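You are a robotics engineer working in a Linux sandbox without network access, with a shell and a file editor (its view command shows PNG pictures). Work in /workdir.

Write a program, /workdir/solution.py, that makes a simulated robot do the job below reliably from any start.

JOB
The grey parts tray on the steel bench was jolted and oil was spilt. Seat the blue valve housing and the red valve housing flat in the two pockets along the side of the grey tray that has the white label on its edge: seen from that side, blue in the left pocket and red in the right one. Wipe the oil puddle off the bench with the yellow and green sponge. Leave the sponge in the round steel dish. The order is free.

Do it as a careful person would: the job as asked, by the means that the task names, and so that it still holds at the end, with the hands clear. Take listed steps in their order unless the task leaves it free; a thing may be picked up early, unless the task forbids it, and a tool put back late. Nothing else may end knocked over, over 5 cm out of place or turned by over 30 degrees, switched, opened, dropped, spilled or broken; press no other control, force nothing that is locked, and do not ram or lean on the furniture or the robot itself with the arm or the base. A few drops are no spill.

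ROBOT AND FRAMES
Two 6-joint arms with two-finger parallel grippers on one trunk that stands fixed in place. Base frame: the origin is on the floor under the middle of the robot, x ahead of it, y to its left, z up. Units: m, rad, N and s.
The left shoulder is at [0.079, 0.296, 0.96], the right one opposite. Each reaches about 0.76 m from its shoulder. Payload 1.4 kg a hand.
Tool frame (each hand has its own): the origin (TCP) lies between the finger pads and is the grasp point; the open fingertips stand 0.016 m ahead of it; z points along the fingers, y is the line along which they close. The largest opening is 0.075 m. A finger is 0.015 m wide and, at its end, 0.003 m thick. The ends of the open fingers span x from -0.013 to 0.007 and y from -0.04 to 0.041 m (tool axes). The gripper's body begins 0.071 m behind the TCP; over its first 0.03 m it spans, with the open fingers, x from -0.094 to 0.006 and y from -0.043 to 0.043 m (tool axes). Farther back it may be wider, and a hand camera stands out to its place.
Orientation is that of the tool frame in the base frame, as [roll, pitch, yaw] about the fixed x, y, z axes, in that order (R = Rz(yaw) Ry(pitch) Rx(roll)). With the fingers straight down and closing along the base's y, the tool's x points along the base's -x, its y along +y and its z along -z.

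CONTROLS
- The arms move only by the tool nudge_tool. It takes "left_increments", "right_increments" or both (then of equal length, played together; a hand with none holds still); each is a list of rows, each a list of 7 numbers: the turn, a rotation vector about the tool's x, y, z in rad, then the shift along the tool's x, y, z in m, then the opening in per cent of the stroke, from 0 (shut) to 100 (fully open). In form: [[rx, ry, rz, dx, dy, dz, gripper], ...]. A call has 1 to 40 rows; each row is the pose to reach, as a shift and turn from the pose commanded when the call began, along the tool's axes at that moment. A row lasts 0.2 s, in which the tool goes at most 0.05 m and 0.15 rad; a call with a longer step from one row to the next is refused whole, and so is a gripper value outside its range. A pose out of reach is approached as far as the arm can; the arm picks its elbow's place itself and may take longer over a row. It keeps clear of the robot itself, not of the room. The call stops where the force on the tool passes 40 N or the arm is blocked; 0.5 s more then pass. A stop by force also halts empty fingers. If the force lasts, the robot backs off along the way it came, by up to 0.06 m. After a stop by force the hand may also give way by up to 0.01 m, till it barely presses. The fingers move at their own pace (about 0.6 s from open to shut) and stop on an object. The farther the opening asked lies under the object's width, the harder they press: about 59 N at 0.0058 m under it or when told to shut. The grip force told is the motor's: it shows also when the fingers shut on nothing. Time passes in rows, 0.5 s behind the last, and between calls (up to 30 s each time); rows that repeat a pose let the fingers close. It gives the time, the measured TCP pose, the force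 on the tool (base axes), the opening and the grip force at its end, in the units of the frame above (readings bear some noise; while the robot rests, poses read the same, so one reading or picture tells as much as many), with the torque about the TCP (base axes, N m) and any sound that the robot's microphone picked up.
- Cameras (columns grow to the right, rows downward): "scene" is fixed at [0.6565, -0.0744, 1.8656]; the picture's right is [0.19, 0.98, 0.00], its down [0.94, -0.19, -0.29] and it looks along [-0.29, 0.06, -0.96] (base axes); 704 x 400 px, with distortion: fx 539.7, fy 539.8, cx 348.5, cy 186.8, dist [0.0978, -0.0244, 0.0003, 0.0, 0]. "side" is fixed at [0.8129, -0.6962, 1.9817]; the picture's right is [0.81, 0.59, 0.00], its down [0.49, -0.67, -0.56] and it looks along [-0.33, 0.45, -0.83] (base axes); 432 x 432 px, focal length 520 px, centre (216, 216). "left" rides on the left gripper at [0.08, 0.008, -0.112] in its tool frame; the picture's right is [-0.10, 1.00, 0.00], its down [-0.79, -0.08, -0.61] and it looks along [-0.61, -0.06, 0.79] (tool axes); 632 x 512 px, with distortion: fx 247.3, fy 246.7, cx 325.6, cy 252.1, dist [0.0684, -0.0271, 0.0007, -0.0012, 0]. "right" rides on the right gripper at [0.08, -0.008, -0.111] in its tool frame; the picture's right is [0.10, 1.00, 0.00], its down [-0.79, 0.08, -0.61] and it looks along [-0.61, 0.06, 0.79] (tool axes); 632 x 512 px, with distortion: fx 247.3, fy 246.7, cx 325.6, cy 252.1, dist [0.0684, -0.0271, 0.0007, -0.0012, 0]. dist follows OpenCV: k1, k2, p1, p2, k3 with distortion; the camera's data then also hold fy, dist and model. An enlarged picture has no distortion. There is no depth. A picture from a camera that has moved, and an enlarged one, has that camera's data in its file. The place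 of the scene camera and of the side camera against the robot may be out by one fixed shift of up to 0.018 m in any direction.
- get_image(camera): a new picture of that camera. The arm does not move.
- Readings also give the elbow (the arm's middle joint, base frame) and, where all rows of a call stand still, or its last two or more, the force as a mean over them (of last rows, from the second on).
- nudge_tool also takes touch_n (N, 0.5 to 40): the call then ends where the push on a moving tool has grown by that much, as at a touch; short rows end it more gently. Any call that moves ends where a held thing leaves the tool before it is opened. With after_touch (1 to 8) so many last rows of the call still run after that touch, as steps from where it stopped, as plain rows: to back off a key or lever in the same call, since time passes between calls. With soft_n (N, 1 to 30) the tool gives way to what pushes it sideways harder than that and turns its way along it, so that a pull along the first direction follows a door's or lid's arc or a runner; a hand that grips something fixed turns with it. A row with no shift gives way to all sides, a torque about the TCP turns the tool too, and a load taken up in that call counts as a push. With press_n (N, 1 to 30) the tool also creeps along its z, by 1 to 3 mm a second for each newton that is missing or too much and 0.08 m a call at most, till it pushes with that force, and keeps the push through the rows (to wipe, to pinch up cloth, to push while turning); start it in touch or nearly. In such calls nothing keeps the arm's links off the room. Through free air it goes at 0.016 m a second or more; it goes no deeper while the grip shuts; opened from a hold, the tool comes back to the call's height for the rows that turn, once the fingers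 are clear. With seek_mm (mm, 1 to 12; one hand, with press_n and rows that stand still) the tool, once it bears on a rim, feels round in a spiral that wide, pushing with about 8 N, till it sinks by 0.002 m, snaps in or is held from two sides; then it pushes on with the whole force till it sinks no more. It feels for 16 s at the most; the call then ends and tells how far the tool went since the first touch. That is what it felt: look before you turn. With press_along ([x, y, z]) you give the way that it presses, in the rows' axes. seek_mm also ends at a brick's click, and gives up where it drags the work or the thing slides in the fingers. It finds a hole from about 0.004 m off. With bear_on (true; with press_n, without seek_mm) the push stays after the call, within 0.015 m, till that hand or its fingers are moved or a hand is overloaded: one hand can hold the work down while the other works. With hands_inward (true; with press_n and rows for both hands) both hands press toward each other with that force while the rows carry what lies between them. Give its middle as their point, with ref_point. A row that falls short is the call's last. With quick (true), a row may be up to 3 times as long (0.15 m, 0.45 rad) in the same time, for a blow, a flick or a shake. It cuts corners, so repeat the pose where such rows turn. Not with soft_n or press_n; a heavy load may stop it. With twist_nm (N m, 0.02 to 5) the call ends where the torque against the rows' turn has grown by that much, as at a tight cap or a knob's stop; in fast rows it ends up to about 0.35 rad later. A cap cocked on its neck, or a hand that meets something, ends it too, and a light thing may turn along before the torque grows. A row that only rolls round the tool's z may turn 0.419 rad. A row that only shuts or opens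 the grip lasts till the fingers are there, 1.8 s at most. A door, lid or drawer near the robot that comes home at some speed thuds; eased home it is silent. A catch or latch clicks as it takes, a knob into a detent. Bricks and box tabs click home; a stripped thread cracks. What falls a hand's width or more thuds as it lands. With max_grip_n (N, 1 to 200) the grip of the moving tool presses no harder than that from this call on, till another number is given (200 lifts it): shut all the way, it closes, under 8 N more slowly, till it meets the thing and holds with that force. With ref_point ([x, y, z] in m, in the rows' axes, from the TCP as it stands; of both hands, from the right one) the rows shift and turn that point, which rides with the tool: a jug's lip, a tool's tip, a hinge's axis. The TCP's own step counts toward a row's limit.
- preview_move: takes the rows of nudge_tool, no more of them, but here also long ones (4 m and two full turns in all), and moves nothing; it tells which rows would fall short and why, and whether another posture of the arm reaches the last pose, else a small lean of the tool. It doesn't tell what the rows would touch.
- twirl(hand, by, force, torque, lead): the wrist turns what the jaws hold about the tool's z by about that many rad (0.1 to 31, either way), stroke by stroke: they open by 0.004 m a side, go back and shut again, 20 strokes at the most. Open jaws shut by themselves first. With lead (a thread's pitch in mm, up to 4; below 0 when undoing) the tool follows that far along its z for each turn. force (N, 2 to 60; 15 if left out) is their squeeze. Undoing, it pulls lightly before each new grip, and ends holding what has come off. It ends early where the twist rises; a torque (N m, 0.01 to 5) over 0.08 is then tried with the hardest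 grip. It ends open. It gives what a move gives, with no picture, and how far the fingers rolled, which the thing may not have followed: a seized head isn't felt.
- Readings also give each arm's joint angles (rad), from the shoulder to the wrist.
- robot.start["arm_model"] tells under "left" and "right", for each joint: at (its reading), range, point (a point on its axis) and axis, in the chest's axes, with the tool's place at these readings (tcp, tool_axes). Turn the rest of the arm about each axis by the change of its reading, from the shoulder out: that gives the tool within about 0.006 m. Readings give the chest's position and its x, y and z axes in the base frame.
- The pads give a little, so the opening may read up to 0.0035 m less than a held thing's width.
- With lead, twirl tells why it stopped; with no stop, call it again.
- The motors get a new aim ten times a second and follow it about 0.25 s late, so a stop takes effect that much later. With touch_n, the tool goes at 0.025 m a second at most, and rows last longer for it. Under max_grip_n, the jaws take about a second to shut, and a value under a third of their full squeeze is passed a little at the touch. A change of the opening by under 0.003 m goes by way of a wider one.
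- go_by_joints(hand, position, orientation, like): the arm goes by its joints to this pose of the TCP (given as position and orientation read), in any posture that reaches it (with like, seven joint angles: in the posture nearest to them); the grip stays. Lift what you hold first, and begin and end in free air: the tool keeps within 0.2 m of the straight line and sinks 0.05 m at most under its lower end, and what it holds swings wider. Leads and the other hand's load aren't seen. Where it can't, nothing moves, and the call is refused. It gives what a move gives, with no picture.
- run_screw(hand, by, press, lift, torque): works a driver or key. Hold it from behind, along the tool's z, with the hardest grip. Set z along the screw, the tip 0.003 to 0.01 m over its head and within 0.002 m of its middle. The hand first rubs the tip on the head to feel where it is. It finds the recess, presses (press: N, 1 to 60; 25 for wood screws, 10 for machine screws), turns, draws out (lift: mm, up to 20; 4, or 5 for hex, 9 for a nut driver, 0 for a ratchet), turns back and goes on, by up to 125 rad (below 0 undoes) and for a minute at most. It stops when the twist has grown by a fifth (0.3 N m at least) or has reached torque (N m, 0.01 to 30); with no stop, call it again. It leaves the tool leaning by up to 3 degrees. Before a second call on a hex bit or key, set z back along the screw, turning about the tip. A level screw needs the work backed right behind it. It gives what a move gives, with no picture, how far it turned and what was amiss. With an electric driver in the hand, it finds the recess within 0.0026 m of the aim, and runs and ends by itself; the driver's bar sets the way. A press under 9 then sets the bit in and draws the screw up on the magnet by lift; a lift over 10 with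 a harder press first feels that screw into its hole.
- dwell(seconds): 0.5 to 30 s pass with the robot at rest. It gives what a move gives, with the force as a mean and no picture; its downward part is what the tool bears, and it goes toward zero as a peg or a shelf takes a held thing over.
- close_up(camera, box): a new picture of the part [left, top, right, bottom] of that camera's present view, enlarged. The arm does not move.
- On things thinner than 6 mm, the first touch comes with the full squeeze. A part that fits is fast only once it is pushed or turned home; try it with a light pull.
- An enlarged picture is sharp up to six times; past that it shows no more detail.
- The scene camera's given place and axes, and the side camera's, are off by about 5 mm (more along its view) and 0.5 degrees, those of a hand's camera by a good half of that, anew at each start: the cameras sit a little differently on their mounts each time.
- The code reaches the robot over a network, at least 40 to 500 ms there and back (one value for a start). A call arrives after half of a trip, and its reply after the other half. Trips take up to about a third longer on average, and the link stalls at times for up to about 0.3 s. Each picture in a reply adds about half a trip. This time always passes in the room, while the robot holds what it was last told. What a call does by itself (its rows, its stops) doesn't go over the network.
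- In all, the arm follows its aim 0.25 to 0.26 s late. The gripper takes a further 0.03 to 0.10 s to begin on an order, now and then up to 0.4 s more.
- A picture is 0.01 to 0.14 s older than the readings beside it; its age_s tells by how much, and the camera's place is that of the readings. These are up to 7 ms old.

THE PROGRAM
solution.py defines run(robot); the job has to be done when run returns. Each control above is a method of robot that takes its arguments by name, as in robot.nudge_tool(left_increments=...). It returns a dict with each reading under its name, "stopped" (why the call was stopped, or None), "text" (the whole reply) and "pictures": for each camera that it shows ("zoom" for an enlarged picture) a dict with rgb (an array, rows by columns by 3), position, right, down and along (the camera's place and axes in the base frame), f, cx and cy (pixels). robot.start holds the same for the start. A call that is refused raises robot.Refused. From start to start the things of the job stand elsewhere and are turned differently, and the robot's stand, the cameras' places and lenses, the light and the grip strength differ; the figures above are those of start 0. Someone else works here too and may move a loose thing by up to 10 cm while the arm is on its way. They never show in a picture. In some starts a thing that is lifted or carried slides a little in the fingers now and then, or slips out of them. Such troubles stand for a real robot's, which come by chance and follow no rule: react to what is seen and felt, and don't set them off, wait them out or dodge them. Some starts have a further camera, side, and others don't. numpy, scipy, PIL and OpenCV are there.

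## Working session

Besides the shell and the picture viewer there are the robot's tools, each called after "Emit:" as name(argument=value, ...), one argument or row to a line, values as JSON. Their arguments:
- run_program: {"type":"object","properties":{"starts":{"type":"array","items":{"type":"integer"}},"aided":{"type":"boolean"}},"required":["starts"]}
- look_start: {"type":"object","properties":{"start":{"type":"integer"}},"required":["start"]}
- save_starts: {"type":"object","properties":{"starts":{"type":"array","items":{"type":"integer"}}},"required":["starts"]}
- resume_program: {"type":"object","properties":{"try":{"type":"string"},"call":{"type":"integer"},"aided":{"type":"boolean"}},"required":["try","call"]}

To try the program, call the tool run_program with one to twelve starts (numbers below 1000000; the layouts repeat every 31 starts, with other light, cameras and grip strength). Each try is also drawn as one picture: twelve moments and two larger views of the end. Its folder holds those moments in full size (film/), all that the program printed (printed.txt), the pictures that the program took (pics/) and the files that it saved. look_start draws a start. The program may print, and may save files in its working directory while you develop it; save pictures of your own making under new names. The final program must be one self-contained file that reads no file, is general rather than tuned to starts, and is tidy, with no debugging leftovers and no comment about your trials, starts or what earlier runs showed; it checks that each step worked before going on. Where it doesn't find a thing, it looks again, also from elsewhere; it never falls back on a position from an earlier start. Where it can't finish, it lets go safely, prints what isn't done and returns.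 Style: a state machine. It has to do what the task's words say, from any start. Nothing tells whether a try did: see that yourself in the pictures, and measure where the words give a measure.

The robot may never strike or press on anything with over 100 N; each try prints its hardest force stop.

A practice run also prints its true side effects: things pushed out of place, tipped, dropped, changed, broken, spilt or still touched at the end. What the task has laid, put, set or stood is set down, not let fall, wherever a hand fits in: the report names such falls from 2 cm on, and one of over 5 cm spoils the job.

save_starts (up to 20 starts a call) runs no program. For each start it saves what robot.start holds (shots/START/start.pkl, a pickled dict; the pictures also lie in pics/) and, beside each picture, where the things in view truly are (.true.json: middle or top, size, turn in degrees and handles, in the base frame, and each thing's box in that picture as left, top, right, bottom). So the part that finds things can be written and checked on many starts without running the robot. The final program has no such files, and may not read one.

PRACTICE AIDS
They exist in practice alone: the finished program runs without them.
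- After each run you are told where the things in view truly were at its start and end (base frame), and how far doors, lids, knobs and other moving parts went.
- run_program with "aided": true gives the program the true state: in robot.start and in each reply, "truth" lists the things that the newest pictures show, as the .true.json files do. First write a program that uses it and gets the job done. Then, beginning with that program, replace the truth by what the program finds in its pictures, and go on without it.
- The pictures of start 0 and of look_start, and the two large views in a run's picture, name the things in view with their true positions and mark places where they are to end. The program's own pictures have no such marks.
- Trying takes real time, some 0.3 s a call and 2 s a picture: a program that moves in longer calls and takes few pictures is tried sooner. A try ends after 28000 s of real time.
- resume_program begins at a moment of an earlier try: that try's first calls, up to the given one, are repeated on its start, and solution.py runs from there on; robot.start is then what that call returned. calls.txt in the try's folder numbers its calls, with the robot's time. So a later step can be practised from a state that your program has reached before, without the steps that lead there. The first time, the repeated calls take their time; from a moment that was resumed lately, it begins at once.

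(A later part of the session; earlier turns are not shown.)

```bash
cd /workdir; cat src/a_vision.py
```

```text
"""Seat two valve housings in the grey tray, wipe up the oil and leave the sponge in the dish.

The fixed camera maps the bench. Each grasp and each set-down is then steered by the
camera of the hand that does it, by fitting the outline of the thing to the picture.
Poses are 4 x 4 matrices in the frame of that map; lengths are in m, angles in rad.
"""
from collections import Counter
from contextlib import suppress
from copy import copy
from dataclasses import dataclass, field, replace
from enum import Enum, auto
from functools import lru_cache
from itertools import product
from typing import Callable

import cv2
import numpy as np
from numpy.linalg import inv, norm
from scipy.spatial.transform import Rotation

BENCH = 0.8
UP = np.array([0.0, 0.0, 1.0])
FINGERS_DOWN = np.diag([-1.0, 1.0, -1.0])
FULL_OPENING = 0.075
WORK_AREA = np.array([[0.24, -0.62], [0.76, 0.56]])


# ---------------------------------------------------------------- geometry

def rotation(vector):
    return cv2.Rodrigues(np.asarray(vector, float))[0]


def rotation_vector(matrix):
    return Rotation.from_matrix(matrix).as_rotvec()


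def frame(position=(0, 0, 0), axes=np.eye(3)):
    pose = np.eye(4)
    pose[:3, :3], pose[:3, 3] = axes, position
    return pose


def level(x, y, z, yaw):
    return frame((x, y, z), rotation(yaw * UP))


def apply(pose, points):
    return np.asarray(points) @ pose[:3, :3].T + pose[:3, 3]


def shifted(pose, shift):
    return frame(shift) @ pose


def raised(pose, height):
    return shifted(pose, height * UP)


def perturbed(pose, change, pivot):
    """The pose turned by change[:3] about the pivot and shifted by change[3:]."""
    axes = rotation(change[:3])
    return frame(pivot - axes @ pivot + change[3:], axes) @ pose


def yaw_of(pose):
    return np.arctan2(pose[1, 0], pose[0, 0])


def tilt_of(pose):
    return np.arccos(np.clip(pose[2, 2], -1, 1))


def wrapped(angle, period=2 * np.pi):
    return (angle + period / 2) % period - period / 2


def distance(a, b):
    return norm(a[:3, 3] - b[:3, 3])


def sideways(a, b):
    return norm(a[:2, 3] - b[:2, 3])


def miss(a, b):
    """The distance between two poses, with their difference in height counted by half."""
    return np.hypot(sideways(a, b), (a[2, 3] - b[2, 3]) / 2)


def angle_between(a, b):
    return norm(rotation_vector(a[:3, :3] @ b[:3, :3].T))


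def tool_pose(position, yaw, lean=(0, 0, 0)):
    """Fingers down, then leaned by a rotation vector, then turned about the vertical."""
    return frame(position, rotation(yaw * UP) @ rotation(lean) @ FINGERS_DOWN)


def tool_path(start, goal, stride):
    """Poses along the straight line; the yaw never goes round the back, where the wrist cannot."""
    ends = []
    for pose in (start, goal):
        yaw = np.arctan2(-pose[0, 1], pose[1, 1])
        ends.append(np.r_[pose[:3, 3], yaw, rotation_vector(rotation(-yaw * UP) @ pose[:3, :3] @ FINGERS_DOWN)])
    count = int(max(distance(start, goal) / stride, norm(ends[1][3:] - ends[0][3:]) / 0.1)) + 1
    return [tool_pose(row[:3], row[3], row[4:]) for row in np.linspace(*ends, count + 1)]


def lattice(*axes):
    return np.array(list(product(*axes)), float)


def outline(length, width, radius, centre=(0, 0, 0), spacing=0.003):
    """Evenly spaced points on a level rounded rectangle, and their outward normals."""
    angles = (np.arange(64) + 0.5) * np.pi / 32
    rays = np.c_[np.cos(angles), np.sin(angles)]
    loop = np.sign(rays) * [length / 2 - radius, width / 2 - radius] + radius * rays
    loop = np.r_[loop, loop[:1]]
    sides = np.diff(loop, axis=0)
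    lengths = norm(sides, axis=1)
    run = np.r_[0, np.cumsum(lengths)]
    count = max(8, int(run[-1] / spacing))
    places = (np.arange(count) + 0.5) * run[-1] / count
    side = np.searchsorted(run, places) - 1
    along = sides[side] / lengths[side, None]
    points = loop[side] + along * (places - run[side])[:, None]
    return np.c_[points, np.zeros(count)] + centre, np.c_[along[:, 1], -along[:, 0], np.zeros(count)]


# ---------------------------------------------------------------- what the things look like

def ramp(value, low, high):
    return np.clip((value - low) / (high - low), 0, 1)


def red(r, g, b):
    return ramp((r - np.maximum(g, b)) / (r + 15), 0.15, 0.35) * ramp((b - g) / (r + 15), -0.25, -0.15)


def blue(r, g, b):
    return ramp((b - r) / (b + 15), 0.08, 0.2) * ramp((b - g) / (b + 15), -0.03, 0.03)


def green(r, g, b):
    return ramp((g - np.maximum(r, b)) / (g + 15), 0.03, 0.09)


def yellow(r, g, b):
    return ramp((np.minimum(r, g) - b) / (g + 15), 0.2, 0.35)


def green_or_yellow(r, g, b):
    return np.maximum(green(r, g, b), yellow(r, g, b))


def teal(r, g, b):
    return ramp((np.minimum(g, b) - r) / (g + 15), 0.2, 0.35) * ramp(abs(b - g) / (g + 15), 0.3, 0.2)


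def grey(r, g, b):
    top = np.maximum(np.maximum(r, g), b)
    return ramp((top - np.minimum(np.minimum(r, g), b)) / (top + 15), 0.3, 0.15)


def oily(r, g, b):
    return ramp((np.minimum(r, g) - b) / (g + 15), 0.03, 0.09) * ramp(abs(r - g) / (g + 15), 0.14, 0.08)


# The faces along a level edge, each as the outward and the upward part of its normal.
WALL, INNER_WALL, TOP, UNDERSIDE, SKYLINE = (1, 0), (-1, 0), (0, 1), (0, -1), (-1, 0.3)


def edge_ring(length, width, radius, centre, faces, spacing=0.003):
    """Edge rows [point, tangent, two normals]: an edge shows when one of its faces looks at the camera."""
    points, outward = outline(length, width, radius, centre, spacing)
    normals = [out * outward + up * UP for out, up in (faces[0], faces[-1])]
    return np.stack([points, np.cross(UP, outward), *normals], axis=1)


def box_edges(size, radius, spacing):
    return [edge_ring(*size[:2], radius, (0, 0, z), [WALL, face], spacing) for z, face in ((size[2], TOP), (0, UNDERSIDE))]


@dataclass(eq=False)
class Shape:
    """A thing as the cameras see it, in a frame at the middle of its underside.

    tint is the colour of its top; skin, for a thing that stands out, that of all its faces.
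    """
    name: str
    size: tuple
    radius: float
    edges: np.ndarray
    tint: Callable
    yaws: np.ndarray
    skin: Callable = None
    inside: np.ndarray = field(init=False)
    outside: np.ndarray = field(init=False)

    def __post_init__(self):
        length, width, height = self.size
        self.inside = lattice(np.linspace(-0.33, 0.33, 5) * length, np.linspace(-0.33, 0.33, 4) * width, [height])
        self.outside = outline(length + 0.03, width + 0.03, 0.015, (0, 0, height), 0.015)[0]

    @property
    def top(self):
        return self.size[2] * UP

    def corners(self, margin=0.0):
        length, width, height = self.size
        return lattice([-length / 2 - margin, length / 2 + margin], [-width / 2 - margin, width / 2 + margin], [0, height])

    def visible_edges(self, pose, eye):
        edges = self.edges @ pose[:3, :3].T
        points = edges[:, 0] + pose[:3, 3]
        sight = eye - points
        sight /= norm(sight, axis=1)[:, None]
        shown = np.einsum('nkc,nc->nk', edges[:, 2:], sight).max(axis=1) > 0.15
        return points[shown], edges[shown, 1]


def make_housing(name, tint):
    size, radius = (0.060, 0.028, 0.022), 0.0035
    holes = [edge_ring(bore, bore, bore / 2, (x, y, size[2]), [TOP], 0.002)
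             for bore, x, y in ((0.0124, 0.0133, 0.002), (0.0046, 0.0243, -0.007), (0.0046, -0.0243, 0.007))]
    edges = np.concatenate(box_edges(size, radius, 0.002) + holes)
    return Shape(name, size, radius, edges, tint, np.radians(np.arange(0, 360, 10)), tint)


def make_tray():
    """Its label is on the -x side; seen from there, +y is on the left. Two other housings fill the far pockets."""
    size, radius = (0.144, 0.190, 0.016), 0.003
    rings = box_edges(size, radius, 0.004)
    for y in (-POCKET_Y, POCKET_Y):
        rings.append(edge_ring(0.034, 0.066, 0.005, (-POCKET_X, y, size[2]), [TOP]))
        rings.append(edge_ring(0.034, 0.066, 0.005, (-POCKET_X, y, POCKET_FLOOR), [INNER_WALL]))
        rings.append(edge_ring(0.034, 0.066, 0.005, (POCKET_X, y, size[2]), [WALL]))
        rings.append(edge_ring(0.028, 0.060, 0.0035, (POCKET_X, y, POCKET_FLOOR + 0.022), [SKYLINE]))
    return Shape('grey tray', size, radius, np.concatenate(rings), grey, np.radians(np.arange(-90, 90, 3)))


def make_sponge():
    """Where a wall faces the camera, the seam under the green pad shows better than the pad's soft rim."""
    size, radius = (0.095, 0.065, 0.032), 0.009
    rim = edge_ring(0.094, 0.064, radius, (0, 0, 0.0305), [SKYLINE])
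    seam = edge_ring(0.094, 0.064, radius, (0, 0, 0.0265), [WALL])
    foot = edge_ring(0.093, 0.063, radius, (0, 0, 0.002), [WALL], 0.005)
    return Shape('sponge', size, radius, np.r_[rim, seam, foot], green, np.radians(np.arange(0, 180, 7.5)), green_or_yellow)


def make_dish():
    rim = edge_ring(0.149, 0.149, 0.0745, (0, 0, 0.042), [TOP])
    floor = edge_ring(0.126, 0.126, 0.063, (0, 0, DISH_FLOOR), [INNER_WALL], 0.006)
    return Shape('steel dish', (0.150, 0.150, 0.042), 0.075, np.r_[rim, floor], grey, np.zeros(1))


def make_open_fingers():
    """The outline of both fingers as the hand's camera sees it, in the tool's frame."""
    z = np.arange(-0.030, 0.0125, 0.0015)
    far, near, thickness = (np.interp(z, FINGER[:, 0], FINGER[:, k]) for k in (1, 2, 3))
    inner = np.c_[far, np.full_like(z, FULL_OPENING / 2), z]
    outer = np.c_[near, FULL_OPENING / 2 + thickness, z]
    tip = np.linspace((0.007, FULL_OPENING / 2 + 0.0005, 0.0125), (0.007, FULL_OPENING / 2 + 0.002, 0.0125), 4)
    edges = []
    for line, side in product((inner, outer, tip), (-1, 1)):
        points = line * [1, side, 1]
        tangents = np.gradient(points, axis=0)
        facing = np.broadcast_to([0.6, 0, -0.8], points.shape)
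        edges.append(np.stack([points, tangents / norm(tangents, axis=1)[:, None], facing, facing], axis=1))
    return Shape('fingers', (0.02, FULL_OPENING, 0.016), 0, np.concatenate(edges), grey, np.zeros(1))


# Cross-sections of a finger in the tool's frame: z, least x, greatest x, thickness behind the pad.
FINGER = np.array([[-0.071, -0.0600, 0.007, 0.0230], [-0.050, -0.0550, 0.007, 0.0230],
                   [-0.035, -0.0435, 0.007, 0.0180], [-0.026, -0.0360, 0.007, 0.0132],
                   [-0.020, -0.0310, 0.007, 0.0100], [-0.012, -0.0240, 0.007, 0.0078],
                   [-0.003, -0.0186, 0.007, 0.0054], [0.0095, -0.0110, 0.007, 0.0030],
                   [0.0125, -0.0075, 0.007, 0.0024], [0.0160, -0.0010, 0.002, 0.0020]])
POCKET_X, POCKET_Y, POCKET_FLOOR = 0.036, 0.047, 0.008
DISH_FLOOR = 0.014
BLUE = make_housing('blue housing', blue)
RED = make_housing('red housing', red)
TRAY = make_tray()
SPONGE = make_sponge()
DISH = make_dish()
OPEN_FINGERS = make_open_fingers()
THINGS = (TRAY, DISH, SPONGE, BLUE, RED)
BASES = {BLUE: TRAY, RED: TRAY, SPONGE: DISH}


# ---------------------------------------------------------------- pictures

class Picture:
    """A camera's picture with its place; `hidden` marks the pixels that are not to be used."""

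    def __init__(self, data):
        self.pose = frame(data['position'], Rotation.from_matrix(np.c_[data['right'], data['down'], data['along']]).as_matrix())
        self.focal = np.array([data['f'], data.get('fy', data['f'])])
        self.centre = np.array([data['cx'], data['cy']])
        self.dist = np.asarray(data.get('dist', np.zeros(5)), float)
        rgb = data['rgb'].astype(np.float32)
        self.hidden = np.zeros(rgb.shape[:2], np.uint8)
        some = rgb[::4, ::4].reshape(-1, 3)
        plain = some[(some.min(axis=1) > 0.55 * some.max(axis=1)) & (some.min(axis=1) > 50) & (some.max(axis=1) < 250)]
        cast = np.median(plain / plain.mean(axis=1)[:, None], axis=0) if len(plain) else 1.0
        clipped = ramp(rgb.min(axis=2, keepdims=True), 235, 250)
        self.rgb = cv2.GaussianBlur((rgb / (cast + clipped * (1 - cast))).astype(np.float32), (0, 0), 0.7)

    @property
    def eye(self):
        return self.pose[:3, 3]

    def pixels(self, points):
        local = (np.asarray(points) - self.eye) @ self.pose[:3, :3]
        ray = np.clip(local[..., :2] / np.maximum(local[..., 2:], 1e-3), -1.8, 1.8)
        k1, k2, p1, p2, k3 = self.dist
        x, y = ray[..., 0], ray[..., 1]
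        r2 = np.minimum(x * x + y * y, 3.0)
        gain = 1 + r2 * (k1 + r2 * (k2 + r2 * k3))
        bent = np.stack([x * gain + 2 * p1 * x * y + p2 * (r2 + 2 * x * x),
                         y * gain + 2 * p2 * x * y + p1 * (r2 + 2 * y * y)], axis=-1)
        return bent * self.focal + self.centre

    def sample(self, pixels):
        """The colours at a 2-D array of pixels, and whether each is in plain view."""
        pixels = pixels.astype(np.float32)
        colours = cv2.remap(self.rgb, pixels, None, cv2.INTER_LINEAR, borderMode=cv2.BORDER_REPLICATE)
        hidden = cv2.remap(self.hidden, pixels, None, cv2.INTER_NEAREST, borderValue=1)
        return colours, hidden == 0

    def colours(self, points):
        """The colours of those points that are in plain view."""
        colours, seen = self.sample(self.pixels(points)[None])
        return colours[seen]

    def share(self, tint, points):
        """How much of the visible points has the tint."""
        colours = self.colours(points)
        return float(tint(*colours.T).mean()) if len(colours) else 0.0

    def box_around(self, points):
        """The part of the picture that shows the points, for a close-up."""
        pixels, size = self.pixels(points), np.array(self.hidden.shape[::-1])
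        low = np.clip(pixels.min(axis=0), 0, size - 60)
        return [int(value) for value in (*low, *np.clip(pixels.max(axis=0), low + 60, size))]

    def without(self, *solids):
        """The same picture with these solids, each given by its corners, masked as well."""
        picture = copy(self)
        picture.hidden = self.hidden.copy()
        for corners in solids:
            picture.hide(corners)
        return picture

    def hide(self, points, margin=2):
        hull = cv2.convexHull(np.round(self.pixels(points)).astype(np.int32))
        cv2.fillConvexPoly(self.hidden, hull, 1)
        cv2.polylines(self.hidden, [hull], True, 1, 2 * margin + 1)

    def top_view(self, low, high, height, step):
        """The plane at this height seen from straight above: colours, visibility and places."""
        xs, ys = np.meshgrid(np.arange(low[0], high[0], step), np.arange(low[1], high[1], step), indexing='ij')
        places = np.stack([xs, ys, np.full_like(xs, height)], axis=-1)
        return *self.sample(self.pixels(places)), places

    def onto_plane(self, points, height):
        rays = points - self.eye
        return self.eye + rays * (height - self.eye[2]) / np.minimum(rays[..., 2:], -1e-3)


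# ---------------------------------------------------------------- fitting shapes to pictures

@dataclass
class Fit:
    pose: np.ndarray
    support: float
    colour: float
    seen: float

    @property
    def score(self):
        return self.support + 0.5 * self.colour

    @property
    def good(self):
        return self.support > 0.6 and self.colour > 0.35


def edge_maps(view, seen, directions=8):
    """For each direction of an edge's normal, how strong an edge lies near each cell."""
    shade = cv2.GaussianBlur(np.log(view + 25), (0, 0), 0.8)
    along_x, along_y = np.gradient(shade, axis=(0, 1))
    usable = cv2.erode(seen.astype(np.uint8), np.ones((5, 5))) > 0
    maps = []
    for angle in np.arange(directions) * np.pi / directions:
        across = norm(along_x * np.cos(angle) + along_y * np.sin(angle), axis=2)
        aslant = norm(along_y * np.cos(angle) - along_x * np.sin(angle), axis=2)
        strength = np.maximum(across - aslant, 0)
        maps.append(cv2.GaussianBlur(np.where(usable, strength / (strength + 0.05), 0.12).astype(np.float32), (0, 0), 1.0))
    return maps


def search(picture, shape, guesses, low, high, step, keep):
    """Slide each guessed pose over the area from low to high; return the best few matches."""
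    height = apply(guesses[0], shape.corners())[:, 2].max()
    pad = int((0.8 * max(shape.size) + 0.03) / step)
    view, seen, places = picture.top_view(low - pad * step, high + pad * step, height, step)
    maps = edge_maps(view, seen)
    tint = np.where(seen, shape.tint(*view.transpose(2, 0, 1)), 0.3 if shape.skin else 1).astype(np.float32)
    rows, columns = seen.shape[0] - 2 * pad, seen.shape[1] - 2 * pad

    def mean_over(layers, points, middle):
        cells = np.clip(np.round((points - middle)[:, :2] / step).astype(int) + pad, 0, 2 * pad)
        total = np.zeros((rows, columns), np.float32)
        for layer, (i, j) in zip(layers, cells):
            total += layer[i:i + rows, j:j + columns]
        return total / len(cells)

    matches = []
    for guess in guesses:
        points, tangents = shape.visible_edges(guess, picture.eye)
        on_top = np.flatnonzero(apply(inv(guess), points)[:, 2] > 0.7 * shape.size[2])
        on_top = on_top[::1 + len(on_top) // 150]
        if not len(on_top):
            continue
        points, tangents = points[on_top], tangents[on_top]
        middle = picture.onto_plane(apply(guess, shape.top), height)
        normals = np.round(np.arctan2(tangents[:, 0], -tangents[:, 1]) * len(maps) / np.pi).astype(int) % len(maps)
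        score = mean_over([maps[k] for k in normals], picture.onto_plane(points, height), middle)
        for spots, weight in ((shape.inside, 0.5), (shape.outside, -0.4 * bool(shape.skin))):
            if weight:
                score += weight * mean_over([tint] * len(spots), picture.onto_plane(apply(guess, spots), height), middle)
        i, j = np.unravel_index(score.argmax(), score.shape)
        depth = (picture.eye[2] - apply(guess, shape.top)[2]) / (picture.eye[2] - height)
        matches.append((score[i, j], shifted(guess, (places[i + pad, j + pad] - middle) * depth)))
    matches.sort(key=lambda match: -match[0])
    return [pose for _, pose in matches[:keep]]


def nearest_edges(picture, points, tangents, span, skin):
    """Look across each edge point, about span pixels each way, for an edge that has the skin's colour beside it.

    Returns the pixels, their normals, how far along the normal the edge lies, its strength
    (0 to 1) and whether the point is in plain view.
    """
    pixels = picture.pixels(points)
    along = picture.pixels(points + 1e-4 * tangents) - pixels
    along /= norm(along, axis=1)[:, None] + 1e-12
    normals = along[:, ::-1] * [1, -1]
    offsets = np.arange(-np.ceil(2 * span) - 2, np.ceil(2 * span) + 2.1, 0.5)
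    line = pixels[:, None] + offsets[None, :, None] * normals[:, None]
    strips = [picture.sample(line + k * along[:, None]) for k in (-1.5, 0, 1.5)]
    profile, seen = sum(strip[0] for strip in strips) / 3, strips[1][1]
    slope = norm(profile[:, 2:] - profile[:, :-2], axis=2)
    before, here, after = slope[:, :-2], slope[:, 1:-1], slope[:, 2:]
    contrast = here / (norm(profile[:, 2:-2], axis=2) + 40)
    strength = contrast ** 2 / (contrast ** 2 + 0.02 ** 2) * ((here >= before) & (here > after) & seen[:, :-4] & seen[:, 4:])
    if skin:
        strength *= cv2.dilate(skin(*profile.transpose(2, 0, 1)), np.ones((1, 9)))[:, 2:-2]
    places = offsets[2:-2] + 0.25 * np.clip((after - before) / (2 * here - before - after + 1e-6), -1, 1)
    best = (strength * contrast ** 0.3 * np.exp(-0.5 * (places / span) ** 2)).argmax(axis=1)
    each, middle = np.arange(len(points)), len(offsets) // 2
    return pixels, normals, places[each, best], strength[each, best], seen[:, middle - 3:middle + 4].all(axis=1)


def refine(picture, shape, start, prior, spread, pivot, slack=0.003):
    """Pull the shape's edges onto those of the picture, from a start up to slack metres off.

    spread holds the standard deviations of the turn (about the pivot) and shift from the prior.
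    """
    step = start @ inv(prior)
    change = np.r_[rotation_vector(step[:3, :3]), apply(step, pivot) - pivot]
    scale = picture.focal[0] / norm(start[:3, 3] - picture.eye)
    finest = max(1.0, 0.0005 * scale)
    for span in np.r_[np.geomspace(max(slack * scale, 1.5), finest, 7), finest, finest]:
        pose = perturbed(prior, change, pivot)
        points, tangents = shape.visible_edges(pose, picture.eye)
        if len(points) < 10:
            return Fit(pose, 0, 0, 0)
        pixels, normals, gaps, strength, seen = nearest_edges(picture, points, tangents, span, shape.skin)
        local = apply(inv(pose), points)
        slopes = np.stack([((picture.pixels(apply(perturbed(prior, change + 1e-5 * unit, pivot), local)) - pixels) * normals).sum(axis=1)
                           for unit in np.eye(6)], axis=1) / 1e-5
        update = np.zeros(6)
        for _ in range(3):
            weights = seen * strength / (1 + ((gaps - slopes @ update) / (0.6 * span)) ** 2) ** 2 / span ** 2
            update = np.linalg.solve(slopes.T @ (weights[:, None] * slopes) + np.diag(spread ** -2.0),
                                     slopes.T @ (weights * gaps) - change / spread ** 2)
        change = change + update
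    pose = perturbed(prior, change, pivot)
    support = (seen * strength * np.exp(-0.5 * (gaps / finest) ** 2)).sum() / max(seen.sum(), 20)
    colour = picture.share(shape.tint, apply(pose, shape.inside))
    if shape.skin:
        colour -= picture.share(shape.tint, apply(pose, shape.outside))
    return Fit(pose, support, colour, seen.mean())


def match(picture, shape, guesses, low, high, spread, step=0.002):
    """The few best fits of the shape within the area, best first."""
    fits = [refine(picture, shape, pose, pose, spread, apply(pose, shape.top), 2.5 * step)
            for pose in search(picture, shape, guesses, low, high, step, 3 + len(guesses) // 20)]
    return sorted(fits, key=lambda fit: -fit.score)


def patches(mask, places, least_area):
    """The connected patches of a top view's mask, each as an array of places, largest first."""
    cell = norm(places[0, 1] - places[0, 0]) ** 2
    count, labels, stats, _ = cv2.connectedComponentsWithStats(mask.astype(np.uint8))
    large = [k for k in range(1, count) if stats[k, cv2.CC_STAT_AREA] * cell >= least_area]
    return sorted((places[labels == k] for k in large), key=len, reverse=True)


def oil_patches(picture, low, high, least_area):
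    view, seen, places = picture.top_view(low, high, BENCH, 0.002)
    if not seen.any():
        return []
    view = cv2.GaussianBlur(view, (0, 0), 0.8)
    bright = view[..., 1] > 0.5 * np.median(view[seen][:, 1])
    return patches(seen & bright & (oily(*view.transpose(2, 0, 1)) > 0.5), places, least_area)


def find_puddle(picture, low, high):
    """The largest oil-coloured patch that is a little darker and clearly yellower than the steel round it."""
    for patch in oil_patches(picture, low, high, 0.002):
        middle = patch.mean(axis=0)
        hull = cv2.convexHull(patch[:, :2].astype(np.float32))[:, 0]
        around = np.c_[hull, np.full(len(hull), BENCH)]
        around += 0.01 * (around - middle) / norm(around - middle, axis=1)[:, None]
        if np.ptp(hull, axis=0).max() < 0.2 and picture.share(grey, around) - picture.share(oily, around) > 0.7:
            r, g, b = np.median(picture.colours(patch), axis=0) / (np.median(picture.colours(around), axis=0) + 1)
            if g > 0.6 and b / g < 0.89 and abs(r / g - 1) < 0.1:
                return patch
    return None


def shows_label(picture, tray):
    """Whether the middle of the tray's -x wall is much whiter than the rest of that wall."""
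    def brightness(ys):
        points = apply(tray, lattice([-TRAY.size[0] / 2], ys, np.linspace(0.004, 0.012, 5)))
        return picture.sample(picture.pixels(points)[None])[0].min(axis=2)

    beside = np.linspace(0.045, 0.08, 8)
    return np.percentile(brightness(np.linspace(-0.022, 0.022, 30)), 70) > 1.4 * np.median(brightness(np.r_[beside, -beside]))
```

```bash
cd /workdir; cat src/b_arms.py src/c_map.py
```

```text
# ---------------------------------------------------------------- arms and hands

class Setback(Exception):
    """A step did not work, so the job has to be looked over again."""


class Arm:
    """Kinematics of the six joints that move; the elbow stays well bent, as a stretched arm is erratic."""
    JOINTS = [0, 1, 3, 4, 5, 6]
    KEEP_OFF_LIMITS = np.array([0.05, 0.05, 0.72, 0.04, 0.05, 0.05])
    LEVER = 0.05

    def __init__(self, start, side):
        model = start['arm_model'][side]
        chest = frame(start['chest position'], np.transpose(start['chest axes']))
        self.home = np.array(model['at'])[self.JOINTS]
        self.limits = np.array(model['range'])[self.JOINTS].T
        self.low, self.high = self.limits + [self.KEEP_OFF_LIMITS, -self.KEEP_OFF_LIMITS]
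        self.points = apply(chest, np.array(model['point'])[self.JOINTS])
        axes = np.array(model['axis'])[self.JOINTS] @ chest[:3, :3].T
        self.axes = axes / norm(axes, axis=1)[:, None]
        self.tool = chest @ frame(model['tcp'], Rotation.from_matrix(np.transpose(model['tool_axes'])).as_matrix())

    def forward(self, angles):
        """The tool's pose, and each joint's point and axis."""
        turn, shift, points, axes = np.eye(3), np.zeros(3), [], []
        for point, axis, change in zip(self.points, self.axes, angles - self.home):
            points.append(turn @ point + shift)
            axes.append(turn @ axis)
            turn = turn @ rotation(axis * change)
            shift = points[-1] - turn @ point
        return frame(shift, turn) @ self.tool, np.array(points), np.array(axes)

    def inverse(self, pose, seed, limits=None):
        """The joint angles that come nearest to the pose; its position counts most."""
        low, high = (self.low, self.high) if limits is None else limits
        angles = np.clip(seed, low, high)
        for _ in range(25):
            reached, points, axes = self.forward(angles)
            error = np.r_[pose[:3, 3] - reached[:3, 3], self.LEVER * rotation_vector(pose[:3, :3] @ reached[:3, :3].T)]
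            slopes = np.r_[np.cross(axes, reached[:3, 3] - points).T, self.LEVER * axes.T]
            for _ in range(2):
                step = np.linalg.solve(slopes.T @ slopes + 1e-5 * np.eye(6), slopes.T @ error)
                slopes[:, ((angles <= low) & (step < 0)) | ((angles >= high) & (step > 0))] = 0
            if abs(step).max() < 1e-4:
                break
            angles = np.clip(angles + step * min(1, 0.4 / abs(step).max()), low, high)
        return angles

    def margin(self, pose):
        """How far the joints stay from their limits at the pose; negative if it is out of reach."""
        angles = self.inverse(pose, self.home)
        reached = self.forward(angles)[0]
        if distance(pose, reached) > 0.001 or angle_between(pose, reached) > 0.01:
            return -1.0
        return np.minimum(angles - self.low, self.high - angles).min()


def finger_points(opening, side):
    """Corners of a finger's cross-sections, from its root to its tip, in the tool's frame."""
    return np.array([[(x, side * (opening / 2 + y), z) for x in (far, (far + near) / 2, near) for y in (0, thickness)]
                     for z, far, near, thickness in FINGER])


def hand_points(opening):
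    """Points on the fingers, the gripper's body, the camera and the wrist, in the tool's frame."""
    fingers = np.r_[finger_points(opening, -1), finger_points(opening, 1)].reshape(-1, 3)
    body = lattice(np.linspace(-0.094, 0.01, 4), (-0.05, 0, 0.05), (-0.071, -0.11))
    camera = lattice((0.06, 0.105), (-0.03, 0.03), (-0.095, -0.135))
    wrist = lattice((-0.085, -0.005), (-0.04, 0.04), (-0.15, -0.2))
    return np.r_[fingers, body, camera, wrist]


class Camera:
    def __init__(self, robot, name):
        self.robot, self.name = robot, name
        self.lens = Picture(robot.start['pictures'][name])

    def picture(self, around=None):
        """A new picture: the whole view, or a close-up of the given points."""
        if around is None:
            return Picture(self.robot.get_image(camera=self.name)['pictures'][self.name])
        return Picture(self.robot.close_up(camera=self.name, box=self.lens.box_around(around))['pictures']['zoom'])


class Hand:
    """One arm with its gripper and camera.

    The motors' readings are off by a turn about the tool's point and a shift. `correct` learns
    both from what the camera sees; `pose` and all goals are in the frame of the map.
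    """
    FRICTION_LAG = np.array([3.5, 12.5, 6.5, 3.5, 5.5, 4.5]) / 1000
    FULL_LAG_FROM = np.array([5, 3, 4, 10, 4, 3]) / 1000
    ROWS_A_CALL = 18

    def __init__(self, robot, side):
        self.robot, self.side = robot, side
        self.arm, self.camera = Arm(robot.start, side), Camera(robot, side)
        self.turn_error, self.shift_error, self.doubt = np.eye(3), np.zeros(3), 0.04
        self.load, self.in_hand = None, None
        self.wanted_opening = FULL_OPENING
        self.read(robot.start)
        self.lead = np.zeros(6)
        lens = self.camera.lens
        self.mount = inv(self.reading) @ lens.pose
        fingers = refine(lens, OPEN_FINGERS, self.reading, self.reading, np.repeat([0.003, 0.004], 3), lens.eye, 0.005)
        self.mount_error = inv(fingers.pose) @ self.reading if fingers.support > 0.7 else np.eye(4)
        self.sign = 1 if side == 'left' else -1
        self.parking = tool_pose((0.22, 0.48 * self.sign, 1.0), 0.8 * self.sign)

    def read(self, reply):
        def value(name):
            return reply[f'{self.side}_{name}']

        self.reading = frame(value('position'), Rotation.from_euler('xyz', value('orientation')).as_matrix())
        self.angles = self.arm.inverse(self.reading, np.array(value('joint angles'))[Arm.JOINTS], self.arm.limits)
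        self.opening, self.squeeze = value('opening'), value('grasp_force')

    @property
    def pose(self):
        return frame(self.reading[:3, 3] + self.shift_error, self.turn_error @ self.reading[:3, :3])

    @property
    def load_pose(self):
        return self.pose @ self.in_hand

    def as_read(self, pose):
        return frame(pose[:3, 3] - self.shift_error, self.turn_error.T @ pose[:3, :3])

    def correct(self, correction):
        pose = correction @ self.pose
        self.shift_error = pose[:3, 3] - self.reading[:3, 3]
        self.turn_error = Rotation.from_matrix(pose[:3, :3] @ self.reading[:3, :3].T).as_matrix()
        self.doubt = 0.018

    def forget_errors(self):
        self.turn_error, self.shift_error[2], self.doubt = np.eye(3), 0, 0.04

    def margin(self, pose):
        """The joints' margin at the pose, both as the motors read it and as the hand truly leans."""
        as_read = self.as_read(pose)
        margin = self.arm.margin(as_read)
        return margin if margin < 0 else min(margin, self.arm.margin(frame(as_read[:3, 3], pose[:3, :3])))

    def holding(self, pose):
        """The tool's pose that puts the load at this pose."""
        return pose @ inv(self.in_hand)

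    def picture(self, around=None):
        self.camera.lens.pose = self.pose @ self.mount_error @ self.mount
        picture = self.camera.picture(around)
        picture.pose = self.pose @ self.mount_error @ inv(self.reading) @ picture.pose
        for side in (-1, 1):
            finger = finger_points(self.opening, side)
            for part in (finger[:5], finger[4:]):
                picture.hide(apply(self.pose, part.reshape(-1, 3)))
        picture.hide(apply(self.pose, lattice((-0.094, 0.008), (-0.055, 0.055), (-0.071, -0.13))))
        return picture

    def row(self, change):
        return [float(value) for value in (*rotation_vector(change[:3, :3]), *change[:3, 3], 100 * self.wanted_opening / FULL_OPENING)]

    def send(self, rows, **options):
        """Returns whether all rows were played."""
        try:
            reply = self.robot.nudge_tool(**{f'{self.side}_increments': rows}, **options)
        except self.robot.Refused as refusal:
            raise Setback(f'a move was refused: {refusal}') from refusal
        self.read(reply)
        stop = reply['stopped']
        if stop:
            self.lead = np.zeros(6)
        if self.load is not None and (self.opening < 0.012 or self.squeeze < 2):
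            name, self.load = self.load.name, None
            raise Setback(f'the {name} is not in the fingers')
        if stop and 'held thing' not in stop:
            raise Setback(f'the {self.side} hand was stopped: {stop}')
        return not stop

    def follow(self, poses, **options):
        """Pass through poses as read, aiming each joint ahead by what its friction makes it lag."""
        angles, aim = self.angles, self.angles + self.lead
        origin = last = self.arm.forward(aim)[0]
        rows, recent = [], 0
        for pose in poses:
            step = self.arm.inverse(pose, angles) - angles
            angles, recent = angles + step, 0.7 * recent + step
            lag = self.FRICTION_LAG * np.tanh(recent / self.FULL_LAG_FROM)
            goal = self.arm.forward(angles + lag)[0]
            pieces = int(max(distance(last, goal) / 0.045, angle_between(last, goal) / 0.135)) + 1
            rows += [self.row(inv(origin) @ self.arm.forward(part)[0]) for part in np.linspace(aim, angles + lag, pieces + 1)[1:]]
            aim, last = angles + lag, goal
        played = self.send(rows, **options)
        if played:
            short = angles - self.angles
            self.lead = lag + 0.5 * short * min(1, 0.02 / (abs(short).max() + 1e-9))
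        return played

    def move(self, goal, stride=0.03, within=None, **options):
        """Go straight to the goal, or as near as the arm can, and correct till within that distance."""
        goal = self.as_read(goal)
        path = tool_path(self.reading, goal, stride)[1:]
        while len(path) > self.ROWS_A_CALL:
            self.follow(path[:self.ROWS_A_CALL], **options)
            path = tool_path(self.reading, goal, stride)[1:][-(len(path) - self.ROWS_A_CALL):]
        for _ in range(4):
            played = self.follow(path, **options)
            nearest = self.arm.forward(self.arm.inverse(goal, self.angles))[0]
            if played and (within is None or miss(self.reading, nearest) < within):
                break
            path = tool_path(self.reading, goal, stride)[1:]

    def set_opening(self, opening, **options):
        self.wanted_opening = opening
        self.send([self.row(np.eye(4))], **options)

    def grip(self, shape, in_hand, opening, force):
        self.load, self.in_hand = shape, in_hand
        self.set_opening(opening, max_grip_n=force)

    def release(self, opening):
        self.load = None
        self.set_opening(opening)


# ---------------------------------------------------------------- the map of the bench

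@dataclass
class Block:
    """An upright obstacle with rounded corners that stands on the bench; hollow if it has a wall."""
    pose: np.ndarray
    size: tuple
    radius: float = 0.0
    wall: float = np.inf

    def gaps(self, points):
        """The distance of each point from the block, negative inside it."""
        local = apply(inv(self.pose), points)
        past = abs(local[:, :2]) - np.array(self.size[:2]) / 2 + self.radius
        beside = norm(np.maximum(past, 0), axis=1) + np.minimum(past.max(axis=1), 0) - self.radius
        beside = np.maximum(beside, -beside - self.wall)
        above = local[:, 2] - self.size[2]
        return np.where((beside > 0) & (above > 0), np.hypot(beside, above), np.maximum(beside, above))


def clearance(blocks, points):
    return min([points[:, 2].min() - BENCH] + [block.gaps(points).min() for block in blocks])


class Map:
    """Where the things of the job, the oil and the other things within the hands' range are."""

    def __init__(self):
        self.things, self.others, self.oil = {}, [], None

    def __getitem__(self, shape):
        return self.things[shape]

    def __contains__(self, shape):
        return shape in self.things

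    def place(self, shape, pose):
        """Note a thing's pose; what lies in it goes along."""
        for other in [other for other in self.things if self.base_of(other) is shape]:
            self.things[other] = pose @ inv(self[shape]) @ self[other]
        self.things[shape] = pose

    def base_at(self, shape, pose):
        """The tray or the dish, if the shape at this pose would lie on it."""
        for base in (TRAY, DISH):
            if shape not in (TRAY, DISH) and base in self:
                if Block(self[base], (*base.size[:2], 1), base.radius).gaps(apply(pose, shape.corners())).min() < -0.003:
                    return base
        return None

    def base_of(self, shape):
        return self.base_at(shape, self[shape])

    def showing(self, shape, pose):
        """The shape without its lower edges where they are sunk in the tray or the dish."""
        base = self.base_at(shape, pose)
        if base and pose[2, 3] < BENCH + base.size[2]:
            return replace(shape, edges=shape.edges[shape.edges[:, 0, 2] > 0.01])
        return shape

    def pocket(self, housing):
        """The pose of the housing when it is seated."""
        return self[TRAY] @ level(-POCKET_X, POCKET_Y if housing is BLUE else -POCKET_Y, POCKET_FLOOR, np.pi / 2)

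    def in_pocket(self, housing, pose):
        """Whether the housing at this pose has all its lower corners down in its pocket."""
        pocket = self.pocket(housing)
        highest = apply(inv(pocket) @ pose, housing.corners())[::2, 2].max()
        return sideways(pose, pocket) < 0.006 and highest < 0.0048

    def blanks(self):
        """The poses of the two other housings, which fill the tray's far pockets."""
        if TRAY not in self:
            return []
        return [self[TRAY] @ level(POCKET_X, y, POCKET_FLOOR, np.pi / 2) for y in (-POCKET_Y, POCKET_Y)]

    def blocks(self, *but):
        blocks = [Block(pose, shape.size, shape.radius) for shape, pose in self.things.items() if shape not in (DISH, *but)]
        if DISH in self:
            blocks.append(Block(self[DISH], DISH.size, DISH.radius, wall=0.012))
            blocks.append(Block(self[DISH], (*DISH.size[:2], DISH_FLOOR), DISH.radius))
        return blocks + [Block(pose, BLUE.size) for pose in self.blanks()] + self.others

    def solids(self, *but):
        """The corners of the things, to mask them in pictures."""
        return [apply(pose, shape.corners(0.002)) for shape, pose in self.things.items() if shape not in but]

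    def free_spots(self, shape):
        """Places amid the known things, hence on the bench, with room for the shape at any turn."""
        known = np.concatenate(self.solids())
        low, high = known.min(axis=0) + 0.04, known.max(axis=0) - 0.04
        spots = lattice(np.arange(low[0], high[0], 0.02), np.arange(low[1], high[1], 0.02), [BENCH + 0.005])
        room = np.min([block.gaps(spots) for block in self.blocks(shape)], axis=0)
        if self.oil is not None:
            room = np.minimum(room, norm(spots[:, None] - self.oil[::5], axis=2).min(axis=1) + 0.015)
        return spots[room > norm(shape.size[:2]) / 2 + 0.02, :2]

    def note_others(self, picture):
        """Outline the green tray with its parts and the tall teal code reader."""
        self.others = []
        for tint, seen_at, height, least_area in ((green, 0.016, 0.045, 0.004), (teal, 0.155, 0.17, 0.001)):
            view, seen, places = picture.top_view(WORK_AREA[0], WORK_AREA[1] + (0.1, 0), BENCH + seen_at, 0.003)
            for patch in patches(seen & (tint(*view.transpose(2, 0, 1)) > 0.4), places, least_area):
                middle, size, degrees = cv2.minAreaRect(patch[:, :2].astype(np.float32))
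                self.others.append(Block(level(*middle, BENCH, np.radians(degrees)), (*size, height)))
```

```bash
cd /workdir; sed -n 1,345p src/d_job.py
```

```text
# ---------------------------------------------------------------- seeing

# How far a fit may turn and shift from its guess: standard deviations about and along x, y, z.
FROM_AFAR = np.array([0.003, 0.003, 0.1, 0.02, 0.02, 0.02])
FROM_HAND = np.array([0.06, 0.06, 0.1, 0.01, 0.01, 0.01])
ANY_LEAN = np.array([0.2, 0.2, 0.1, 0.01, 0.01, 0.01])


def turned(pose, yaws):
    return [pose @ level(0, 0, 0, yaw) for yaw in yaws]


def about(pose, shape):
    """The pose and a few slight turns of it."""
    return turned(pose, [0.0] if shape is DISH else np.radians([0, -4, 4, -8, 8]))


def leaned(poses, lean, pivot):
    """The poses, each also leaned about the pivot in eight directions, and raised and lowered."""
    leans = lattice((0, -lean, lean), (0, -lean, lean), [0], [0], [0], (0, -0.01, 0.01))
    return [perturbed(pose, change, pivot) for change in leans for pose in poses]


def best_near(picture, shape, guesses, reach, spread):
    """The best good fit within reach of the guesses, or None."""
    middle = guesses[0][:2, 3]
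    step = 0.002 if reach > 0.03 or shape in (TRAY, DISH) else 0.001
    fits = match(picture, shape, guesses, middle - reach, middle + reach, spread, step)
    fits.append(refine(picture, shape, guesses[0], guesses[0], spread, apply(guesses[0], shape.top), 0.004))
    return max((fit for fit in fits if fit.good), key=lambda fit: fit.score, default=None)


class Eyes:
    """Keeps the map and the hands' poses up to date from pictures."""
    STRIPS = ((0.1, 0.56), (-0.25, 0.25), (-0.62, -0.1))

    def __init__(self, robot, bench):
        self.bench = bench
        self.fixed = [Camera(robot, name) for name in ('scene', 'side') if name in robot.start['pictures']]

    def survey(self):
        """Map the bench with the fixed cameras, dropping from the map what they do not show."""
        bench, overview = self.bench, self.fixed[0].picture()
        for shape in THINGS:
            if not (self.confirm(overview, shape) or any(self.spot(shape, *view) for view in self.views(overview))):
                bench.things.pop(shape, None)
        bench.note_others(overview.without(*bench.solids()))
        if bench.oil is None:
            any(self.spot_oil(*view) for view in self.views(overview))

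    def views(self, overview):
        """Camera, picture and area: the overview first, then close-ups, then the other camera."""
        yield self.fixed[0], overview, *WORK_AREA
        for camera, strip in product(self.fixed, self.STRIPS):
            low, high = np.c_[WORK_AREA[:, 0], strip]
            yield camera, camera.picture(lattice(*zip(low, high), [BENCH])), low, high

    def note_resting(self, picture, shape, pose):
        """Map a pose seen from afar, slid along the line of sight to the height at which the thing rests."""
        height = BENCH + {None: 0, TRAY: POCKET_FLOOR, DISH: DISH_FLOOR}[self.bench.base_at(shape, pose)]
        place = picture.onto_plane(apply(pose, shape.top), height + shape.size[2])
        self.bench.things[shape] = level(*place[:2], height, yaw_of(pose))

    def confirm(self, picture, shape):
        """Whether the thing still lies about where the map has it."""
        if shape not in self.bench:
            return False
        known = self.bench[shape]
        fit = best_near(picture, self.bench.showing(shape, known), about(known, shape), 0.02, FROM_AFAR)
        if fit is None or fit.support < 0.7:
            return False
        self.note_resting(picture, shape, fit.pose)
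        return True

    def spot(self, shape, camera, picture, low, high):
        """Whether the shape shows within the area, and in a close-up too."""
        spread = FROM_AFAR if camera in self.fixed else FROM_HAND
        blanks = [] if shape is TRAY else self.bench.blanks()
        guesses = turned(level(*(low + high) / 2, BENCH, 0), shape.yaws)
        for candidate in match(picture, shape, guesses, low, high, spread):
            if candidate.support > 0.4 and all(sideways(candidate.pose, blank) > 0.015 for blank in blanks):
                close = camera.picture(apply(candidate.pose, shape.corners(0.04)))
                fit = best_near(close, self.bench.showing(shape, candidate.pose), about(candidate.pose, shape), 0.01, spread)
                if fit:
                    self.note_resting(close, shape, fit.pose)
                    return True
        return False

    def spot_oil(self, camera, picture, low, high):
        """Whether the puddle shows within the area."""
        puddle = find_puddle(picture.without(*self.bench.solids()), low, high)
        if puddle is not None:
            self.bench.oil = max(puddle, self.oil_near(camera, puddle), key=len)
        return puddle is not None

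    def oil_near(self, camera, puddle):
        """The places with oil that a close-up shows at and beside the puddle's place."""
        low, high = puddle[:, :2].min(axis=0) - (0.015, 0.06), puddle[:, :2].max(axis=0) + (0.04, 0.08)
        picture = camera.picture(lattice(*zip(low, high), [BENCH])).without(*self.bench.solids())
        return np.concatenate([np.empty((0, 3)), *oil_patches(picture, low, high, 2e-5)])

    def sight(self, hand, shape, wide=False):
        """Look at a thing, and at what it lies on, with the hand's camera.

        A close look that fails is followed by a wide one, which also finds a thing that was moved.
        """
        bench = self.bench
        picture = hand.picture(None if wide else apply(hand.pose, lattice((-0.045, 0.06), (-0.06, 0.06), [0.02])))
        if hand.load is not None:
            self.sight_load(hand, picture)
        for thing in filter(None, (bench.base_of(shape), shape)):
            fit = self.find(hand, picture, thing, wide)
            if fit is None and wide:
                raise Setback(f'the {hand.side} camera does not show the {thing.name}')
            if not wide and (fit is None or fit.support < 0.72):
                return self.sight(hand, shape, True)
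            if bench.base_at(thing, fit.pose) is None and tilt_of(fit.pose) < 0.17:
                picture.pose = self.register(hand, thing, fit.pose) @ picture.pose
            else:
                bench.place(thing, fit.pose)

    def find(self, hand, picture, shape, wide):
        """The best fit in a hand's picture, trying ever looser guesses until one is clearly right."""
        bench, known = self.bench, self.bench[shape]
        if shape in (TRAY, DISH):
            picture = picture.without(*bench.solids(TRAY, DISH))
        if bench.base_of(shape) is None:
            spread, lean, pivot = FROM_HAND, 0.08, hand.pose[:3, 3]
        else:
            spread, lean, pivot = ANY_LEAN, 0.25, known[:3, 3]
        attempts = [(about(known, shape), 0.015)]
        if wide:
            attempts = [(leaned(about(known, shape), lean, pivot), 0.04), (turned(level(*known[:3, 3], 0), shape.yaws), 0.13)]
        fits = []
        for guesses, reach in attempts:
            fits += filter(None, [best_near(picture, bench.showing(shape, known), guesses, reach, spread)])
            if fits and fits[-1].support > 0.75:
                break
        return max(fits, key=lambda fit: fit.score, default=None)

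    def register(self, hand, shape, seen):
        """Learn the hand's error from a thing that stands flat on the bench; returns the correction.

        A misfit too large to be the hand's means that the thing has been moved.
        """
        known = self.bench[shape]
        flat = perturbed(seen, np.r_[np.cross(seen[:3, 2], UP), 0, 0, 0], hand.pose[:3, 3])
        turn = wrapped(yaw_of(flat) - yaw_of(known), np.pi)
        if sideways(flat, known) < hand.doubt and abs(turn) < 0.14:
            pose = level(*known[:2, 3], BENCH, yaw_of(flat) - turn)
        else:
            pose = level(*flat[:2, 3], BENCH, yaw_of(flat))
        correction = pose @ inv(seen)
        self.bench.place(shape, pose)
        hand.correct(correction)
        return correction

    def sight_load(self, hand, picture):
        """Measure how the load sits in the fingers, then mask it in the picture."""
        load = hand.load
        if load is SPONGE:
            held = picture.share(load.skin, apply(hand.load_pose, load.inside * (1, 0.5, 1))) > 0.3
        else:
            shape = self.bench.showing(load, hand.load_pose)
            swings = [hand.pose @ frame(axes=rotation((0, swing, 0))) @ hand.in_hand for swing in np.radians([0, -12, 12, -24, 24])]
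            fit = refine(picture, shape, swings[0], swings[0], ANY_LEAN, hand.pose[:3, 3], 0.004)
            if fit.support < 0.8:
                fit = max(filter(None, (fit, best_near(picture, shape, swings, 0.025, ANY_LEAN))), key=lambda fit: fit.score)
            held = fit.good
            if held:
                hand.in_hand = inv(hand.pose) @ fit.pose
        if not held:
            raise Setback(f'the {load.name} does not sit in the fingers as it should')
        picture.hide(apply(hand.load_pose, load.corners(0.006 if load is SPONGE else 0)))


# ---------------------------------------------------------------- planning

@dataclass
class Grasp:
    """The tool's pose in the thing's frame, and the openings before and at the grip."""
    tool: np.ndarray
    opening: float
    width: float
    cost: float


@dataclass
class Plan:
    """A way to deal with a thing: grip it for its task, grip it to move it (relay), or hook and pull it."""
    hand: Hand
    shape: Shape
    grasp: Grasp = None
    cost: float = 200.0
    relay: bool = False
    pull: np.ndarray = None


TIP_HEIGHT = 0.0105
SPONGE_WAIST = 0.032
HOOK_OPENING = 0.003
EASY_REACH = 0.47
ANY_TURN = np.radians([0, 180, 15, 195, -15, 165, 30, 210, -30, 150, 60, 240, -60, 120, 90, 270])


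@lru_cache
def grasps(shape):
    """The ways to grip the thing from above, best first, with leans that extend the arm's reach."""
    if shape is SPONGE:
        ways, most_roll = [(turn, SPONGE_WAIST, FULL_OPENING, 0) for turn in (0, 2)], 8
    else:
        length, width = shape.size[:2]
        ways, most_roll = [(turn, width, width + room, cost) for turn in (0, 2) for room, cost in ((0.026, 0), (0.014, 6))], 12
        ways += [(turn, length, FULL_OPENING, 22) for turn in (1, 3)]
    found = []
    for (turn, width, opening, cost), pitch, roll in product(ways, range(-36, 37, 4), range(-most_roll, most_roll + 1, 4)):
        tool = tool_pose((0, 0, 0), turn * np.pi / 2, np.radians([roll, pitch, 0]))
        tips = np.r_[finger_points(width, -1), finger_points(width, 1)].reshape(-1, 3)
        pad = apply(tool, (-0.002, 0, 0.008))
        tool[:3, 3] = -pad[0], -pad[1], TIP_HEIGHT - apply(tool, tips)[:, 2].min()
        found.append(Grasp(tool, opening, width, cost + 0.5 * abs(pitch) + 0.01 * pitch ** 2 + 2.5 * abs(roll)))
    return sorted(found, key=lambda grasp: grasp.cost)


def hooks(shape, outward):
    """The ways to hold the shut fingers, leaning over the thing, behind the middle of one side; best first."""
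    found, height = [], shape.size[2] / 2
    for side, roll, pitch in product((-1, 1), range(0, 51, 5), range(-20, 31, 10)):
        tool = tool_pose((0, 0, 0), np.arctan2(outward[1], outward[0]) - side * np.pi / 2, np.radians([side * roll, -pitch, 0]))
        behind = abs(outward @ shape.size) / 2 + height * np.tan(np.radians(roll + 10)) + 0.009
        tool[:3, 3] = behind * outward + height * UP - apply(tool, (0, 0, FINGER[-1, 0]))
        found.append(Grasp(tool, HOOK_OPENING, 0, (18 if shape is SPONGE else 45) + 0.2 * (roll + abs(pitch))))
    return sorted(found, key=lambda hook: hook.cost)


def squared(in_hand):
    """The pose in the tool's frame into which the shutting pads press a box."""
    across = in_hand[:3, abs(in_hand[1, :3]).argmax()]
    pose = frame(axes=rotation(np.cross(across * np.sign(across[1]), (0, 1, 0)))) @ in_hand
    pose[1, 3] = 0
    return pose


def reach_cost(hand, pose):
    margin = hand.margin(raised(pose, 0.025))
    margin = margin if margin < 0 else min(margin, hand.margin(pose))
    return np.inf if margin < 0 else 100 * max(0, 0.12 - margin)


def best_place(hand, in_hand, opening, blocks, poses):
    """Of several poses for a load, the one that suits the hand best, with its cost; earlier ones are preferred."""
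    best, least = poses[0], np.inf
    for rank, pose in enumerate(poses):
        tool = pose @ inv(in_hand)
        cost = 0.5 * rank + 20000 * max(0, 0.002 - clearance(blocks, apply(tool, hand_points(opening))))
        if cost < least and (cost := cost + reach_cost(hand, tool)) < least:
            best, least = pose, cost
    return best, least


def plan_grasp(hand, shape, bench, stations):
    """The cheapest grasp that is in reach and clear and can bring the thing to one pose of each station."""
    best, blocks = Plan(hand, shape), bench.blocks(shape)
    for grasp in grasps(shape):
        if grasp.cost >= best.cost:
            break
        tool = bench[shape] @ grasp.tool
        gap = clearance(blocks, apply(tool, hand_points(grasp.opening)))
        cost = grasp.cost + 4000 * max(0, 0.009 - gap) + 3 * angle_between(tool, hand.pose)
        if gap > 0.002 and cost < best.cost and (cost := cost + reach_cost(hand, tool)) < best.cost:
            cost += sum(best_place(hand, squared(inv(grasp.tool)), grasp.width, blocks, poses)[1] for poses in stations)
            if cost < best.cost:
                best = Plan(hand, shape, grasp, cost)
    return best


def plan_hook(hand, shape, bench):
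    """The cheapest way to slide a thing that lies too far out toward the hand's shoulder."""
    best, blocks, pose = Plan(hand, shape), bench.blocks(shape), bench[shape]
    rim = apply(pose, outline(*shape.size[:2], shape.radius, (0, 0, 0.014), 0.01)[0])
    offset = (pose[:3, 3] - hand.arm.points[0]) * (1, 1, 0)
    for outward in np.array([(1, 0, 0), (-1, 0, 0), (0, 1, 0), (0, -1, 0)]):
        way, slide = -pose[:3, :3] @ outward, 0.0
        while slide < 0.105 and norm(offset + slide * way) > EASY_REACH and clearance(blocks, rim + (slide + 0.02) * way) > 0.008:
            slide += 0.01
        if norm(offset + slide * way) > norm(offset) - 0.025:
            continue
        for hook in hooks(shape, outward):
            tool, pull = pose @ hook.tool, (slide + 0.007) * way
            cost = hook.cost + 100 * max(0, norm(offset + slide * way) - EASY_REACH) + 3 * angle_between(tool, hand.pose)
            swept = np.concatenate([apply(tool, hand_points(hook.opening)) + part for part in np.linspace(0, pull, 5)])
            if cost < best.cost and clearance(blocks, swept) > 0.008 and (cost := cost + reach_cost(hand, tool)) < best.cost:
                best = Plan(hand, shape, hook, cost, pull=tool[:3, :3].T @ pull)
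    return best


def travel(hand, bench, goal, within=0.005):
    """Go to the goal no higher than is needed to clear everything on the way."""
    points, margin = hand_points(max(hand.opening, hand.wanted_opening)), 0.03
    if hand.load is not None:
        length, width, _ = hand.load.size
        underside = lattice(np.linspace(-0.5, 0.5, 5) * length, np.linspace(-0.5, 0.5, 3) * width, [0])
        points, margin = np.r_[points, apply(hand.in_hand, underside)], 0.014
    start, blocks = hand.pose, bench.blocks()
    for height in min(start[2, 3], goal[2, 3]) + np.arange(0, 0.25, 0.005):
        first, second = (raised(pose, max(0, height - pose[2, 3])) for pose in (start, goal))
        if clearance(blocks, np.concatenate([apply(pose, points) for pose in tool_path(first, second, 0.015)])) > margin:
            break
    stride = 0.03 if hand.load is None else 0.02
    if distance(start, first) > 0.003:
        hand.move(first, 0.015, 0.005)
    if distance(second, goal) > 0.003:
        hand.move(second, stride, 0.008)
        stride = 0.012
    hand.move(goal, stride, within)


def vantage(place, height):
    """A pose of the tool from which its camera shows the place clear of the fingers."""
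    return tool_pose((place[0], place[1], BENCH + height), 0, (0, -0.3, 0))


# ---------------------------------------------------------------- the job

class State(Enum):
    SURVEY = auto()
    SEARCH = auto()
    CHOOSE = auto()
    READ_LABEL = auto()
    APPROACH = auto()
    FETCH = auto()
    PICK = auto()
    SEAT = auto()
    WIPE = auto()
    STOW = auto()
    CHECK_BENCH = auto()
    PUT_DOWN = auto()
    RECOVER = auto()
    FINISH = auto()
    DONE = auto()


class Job:
```

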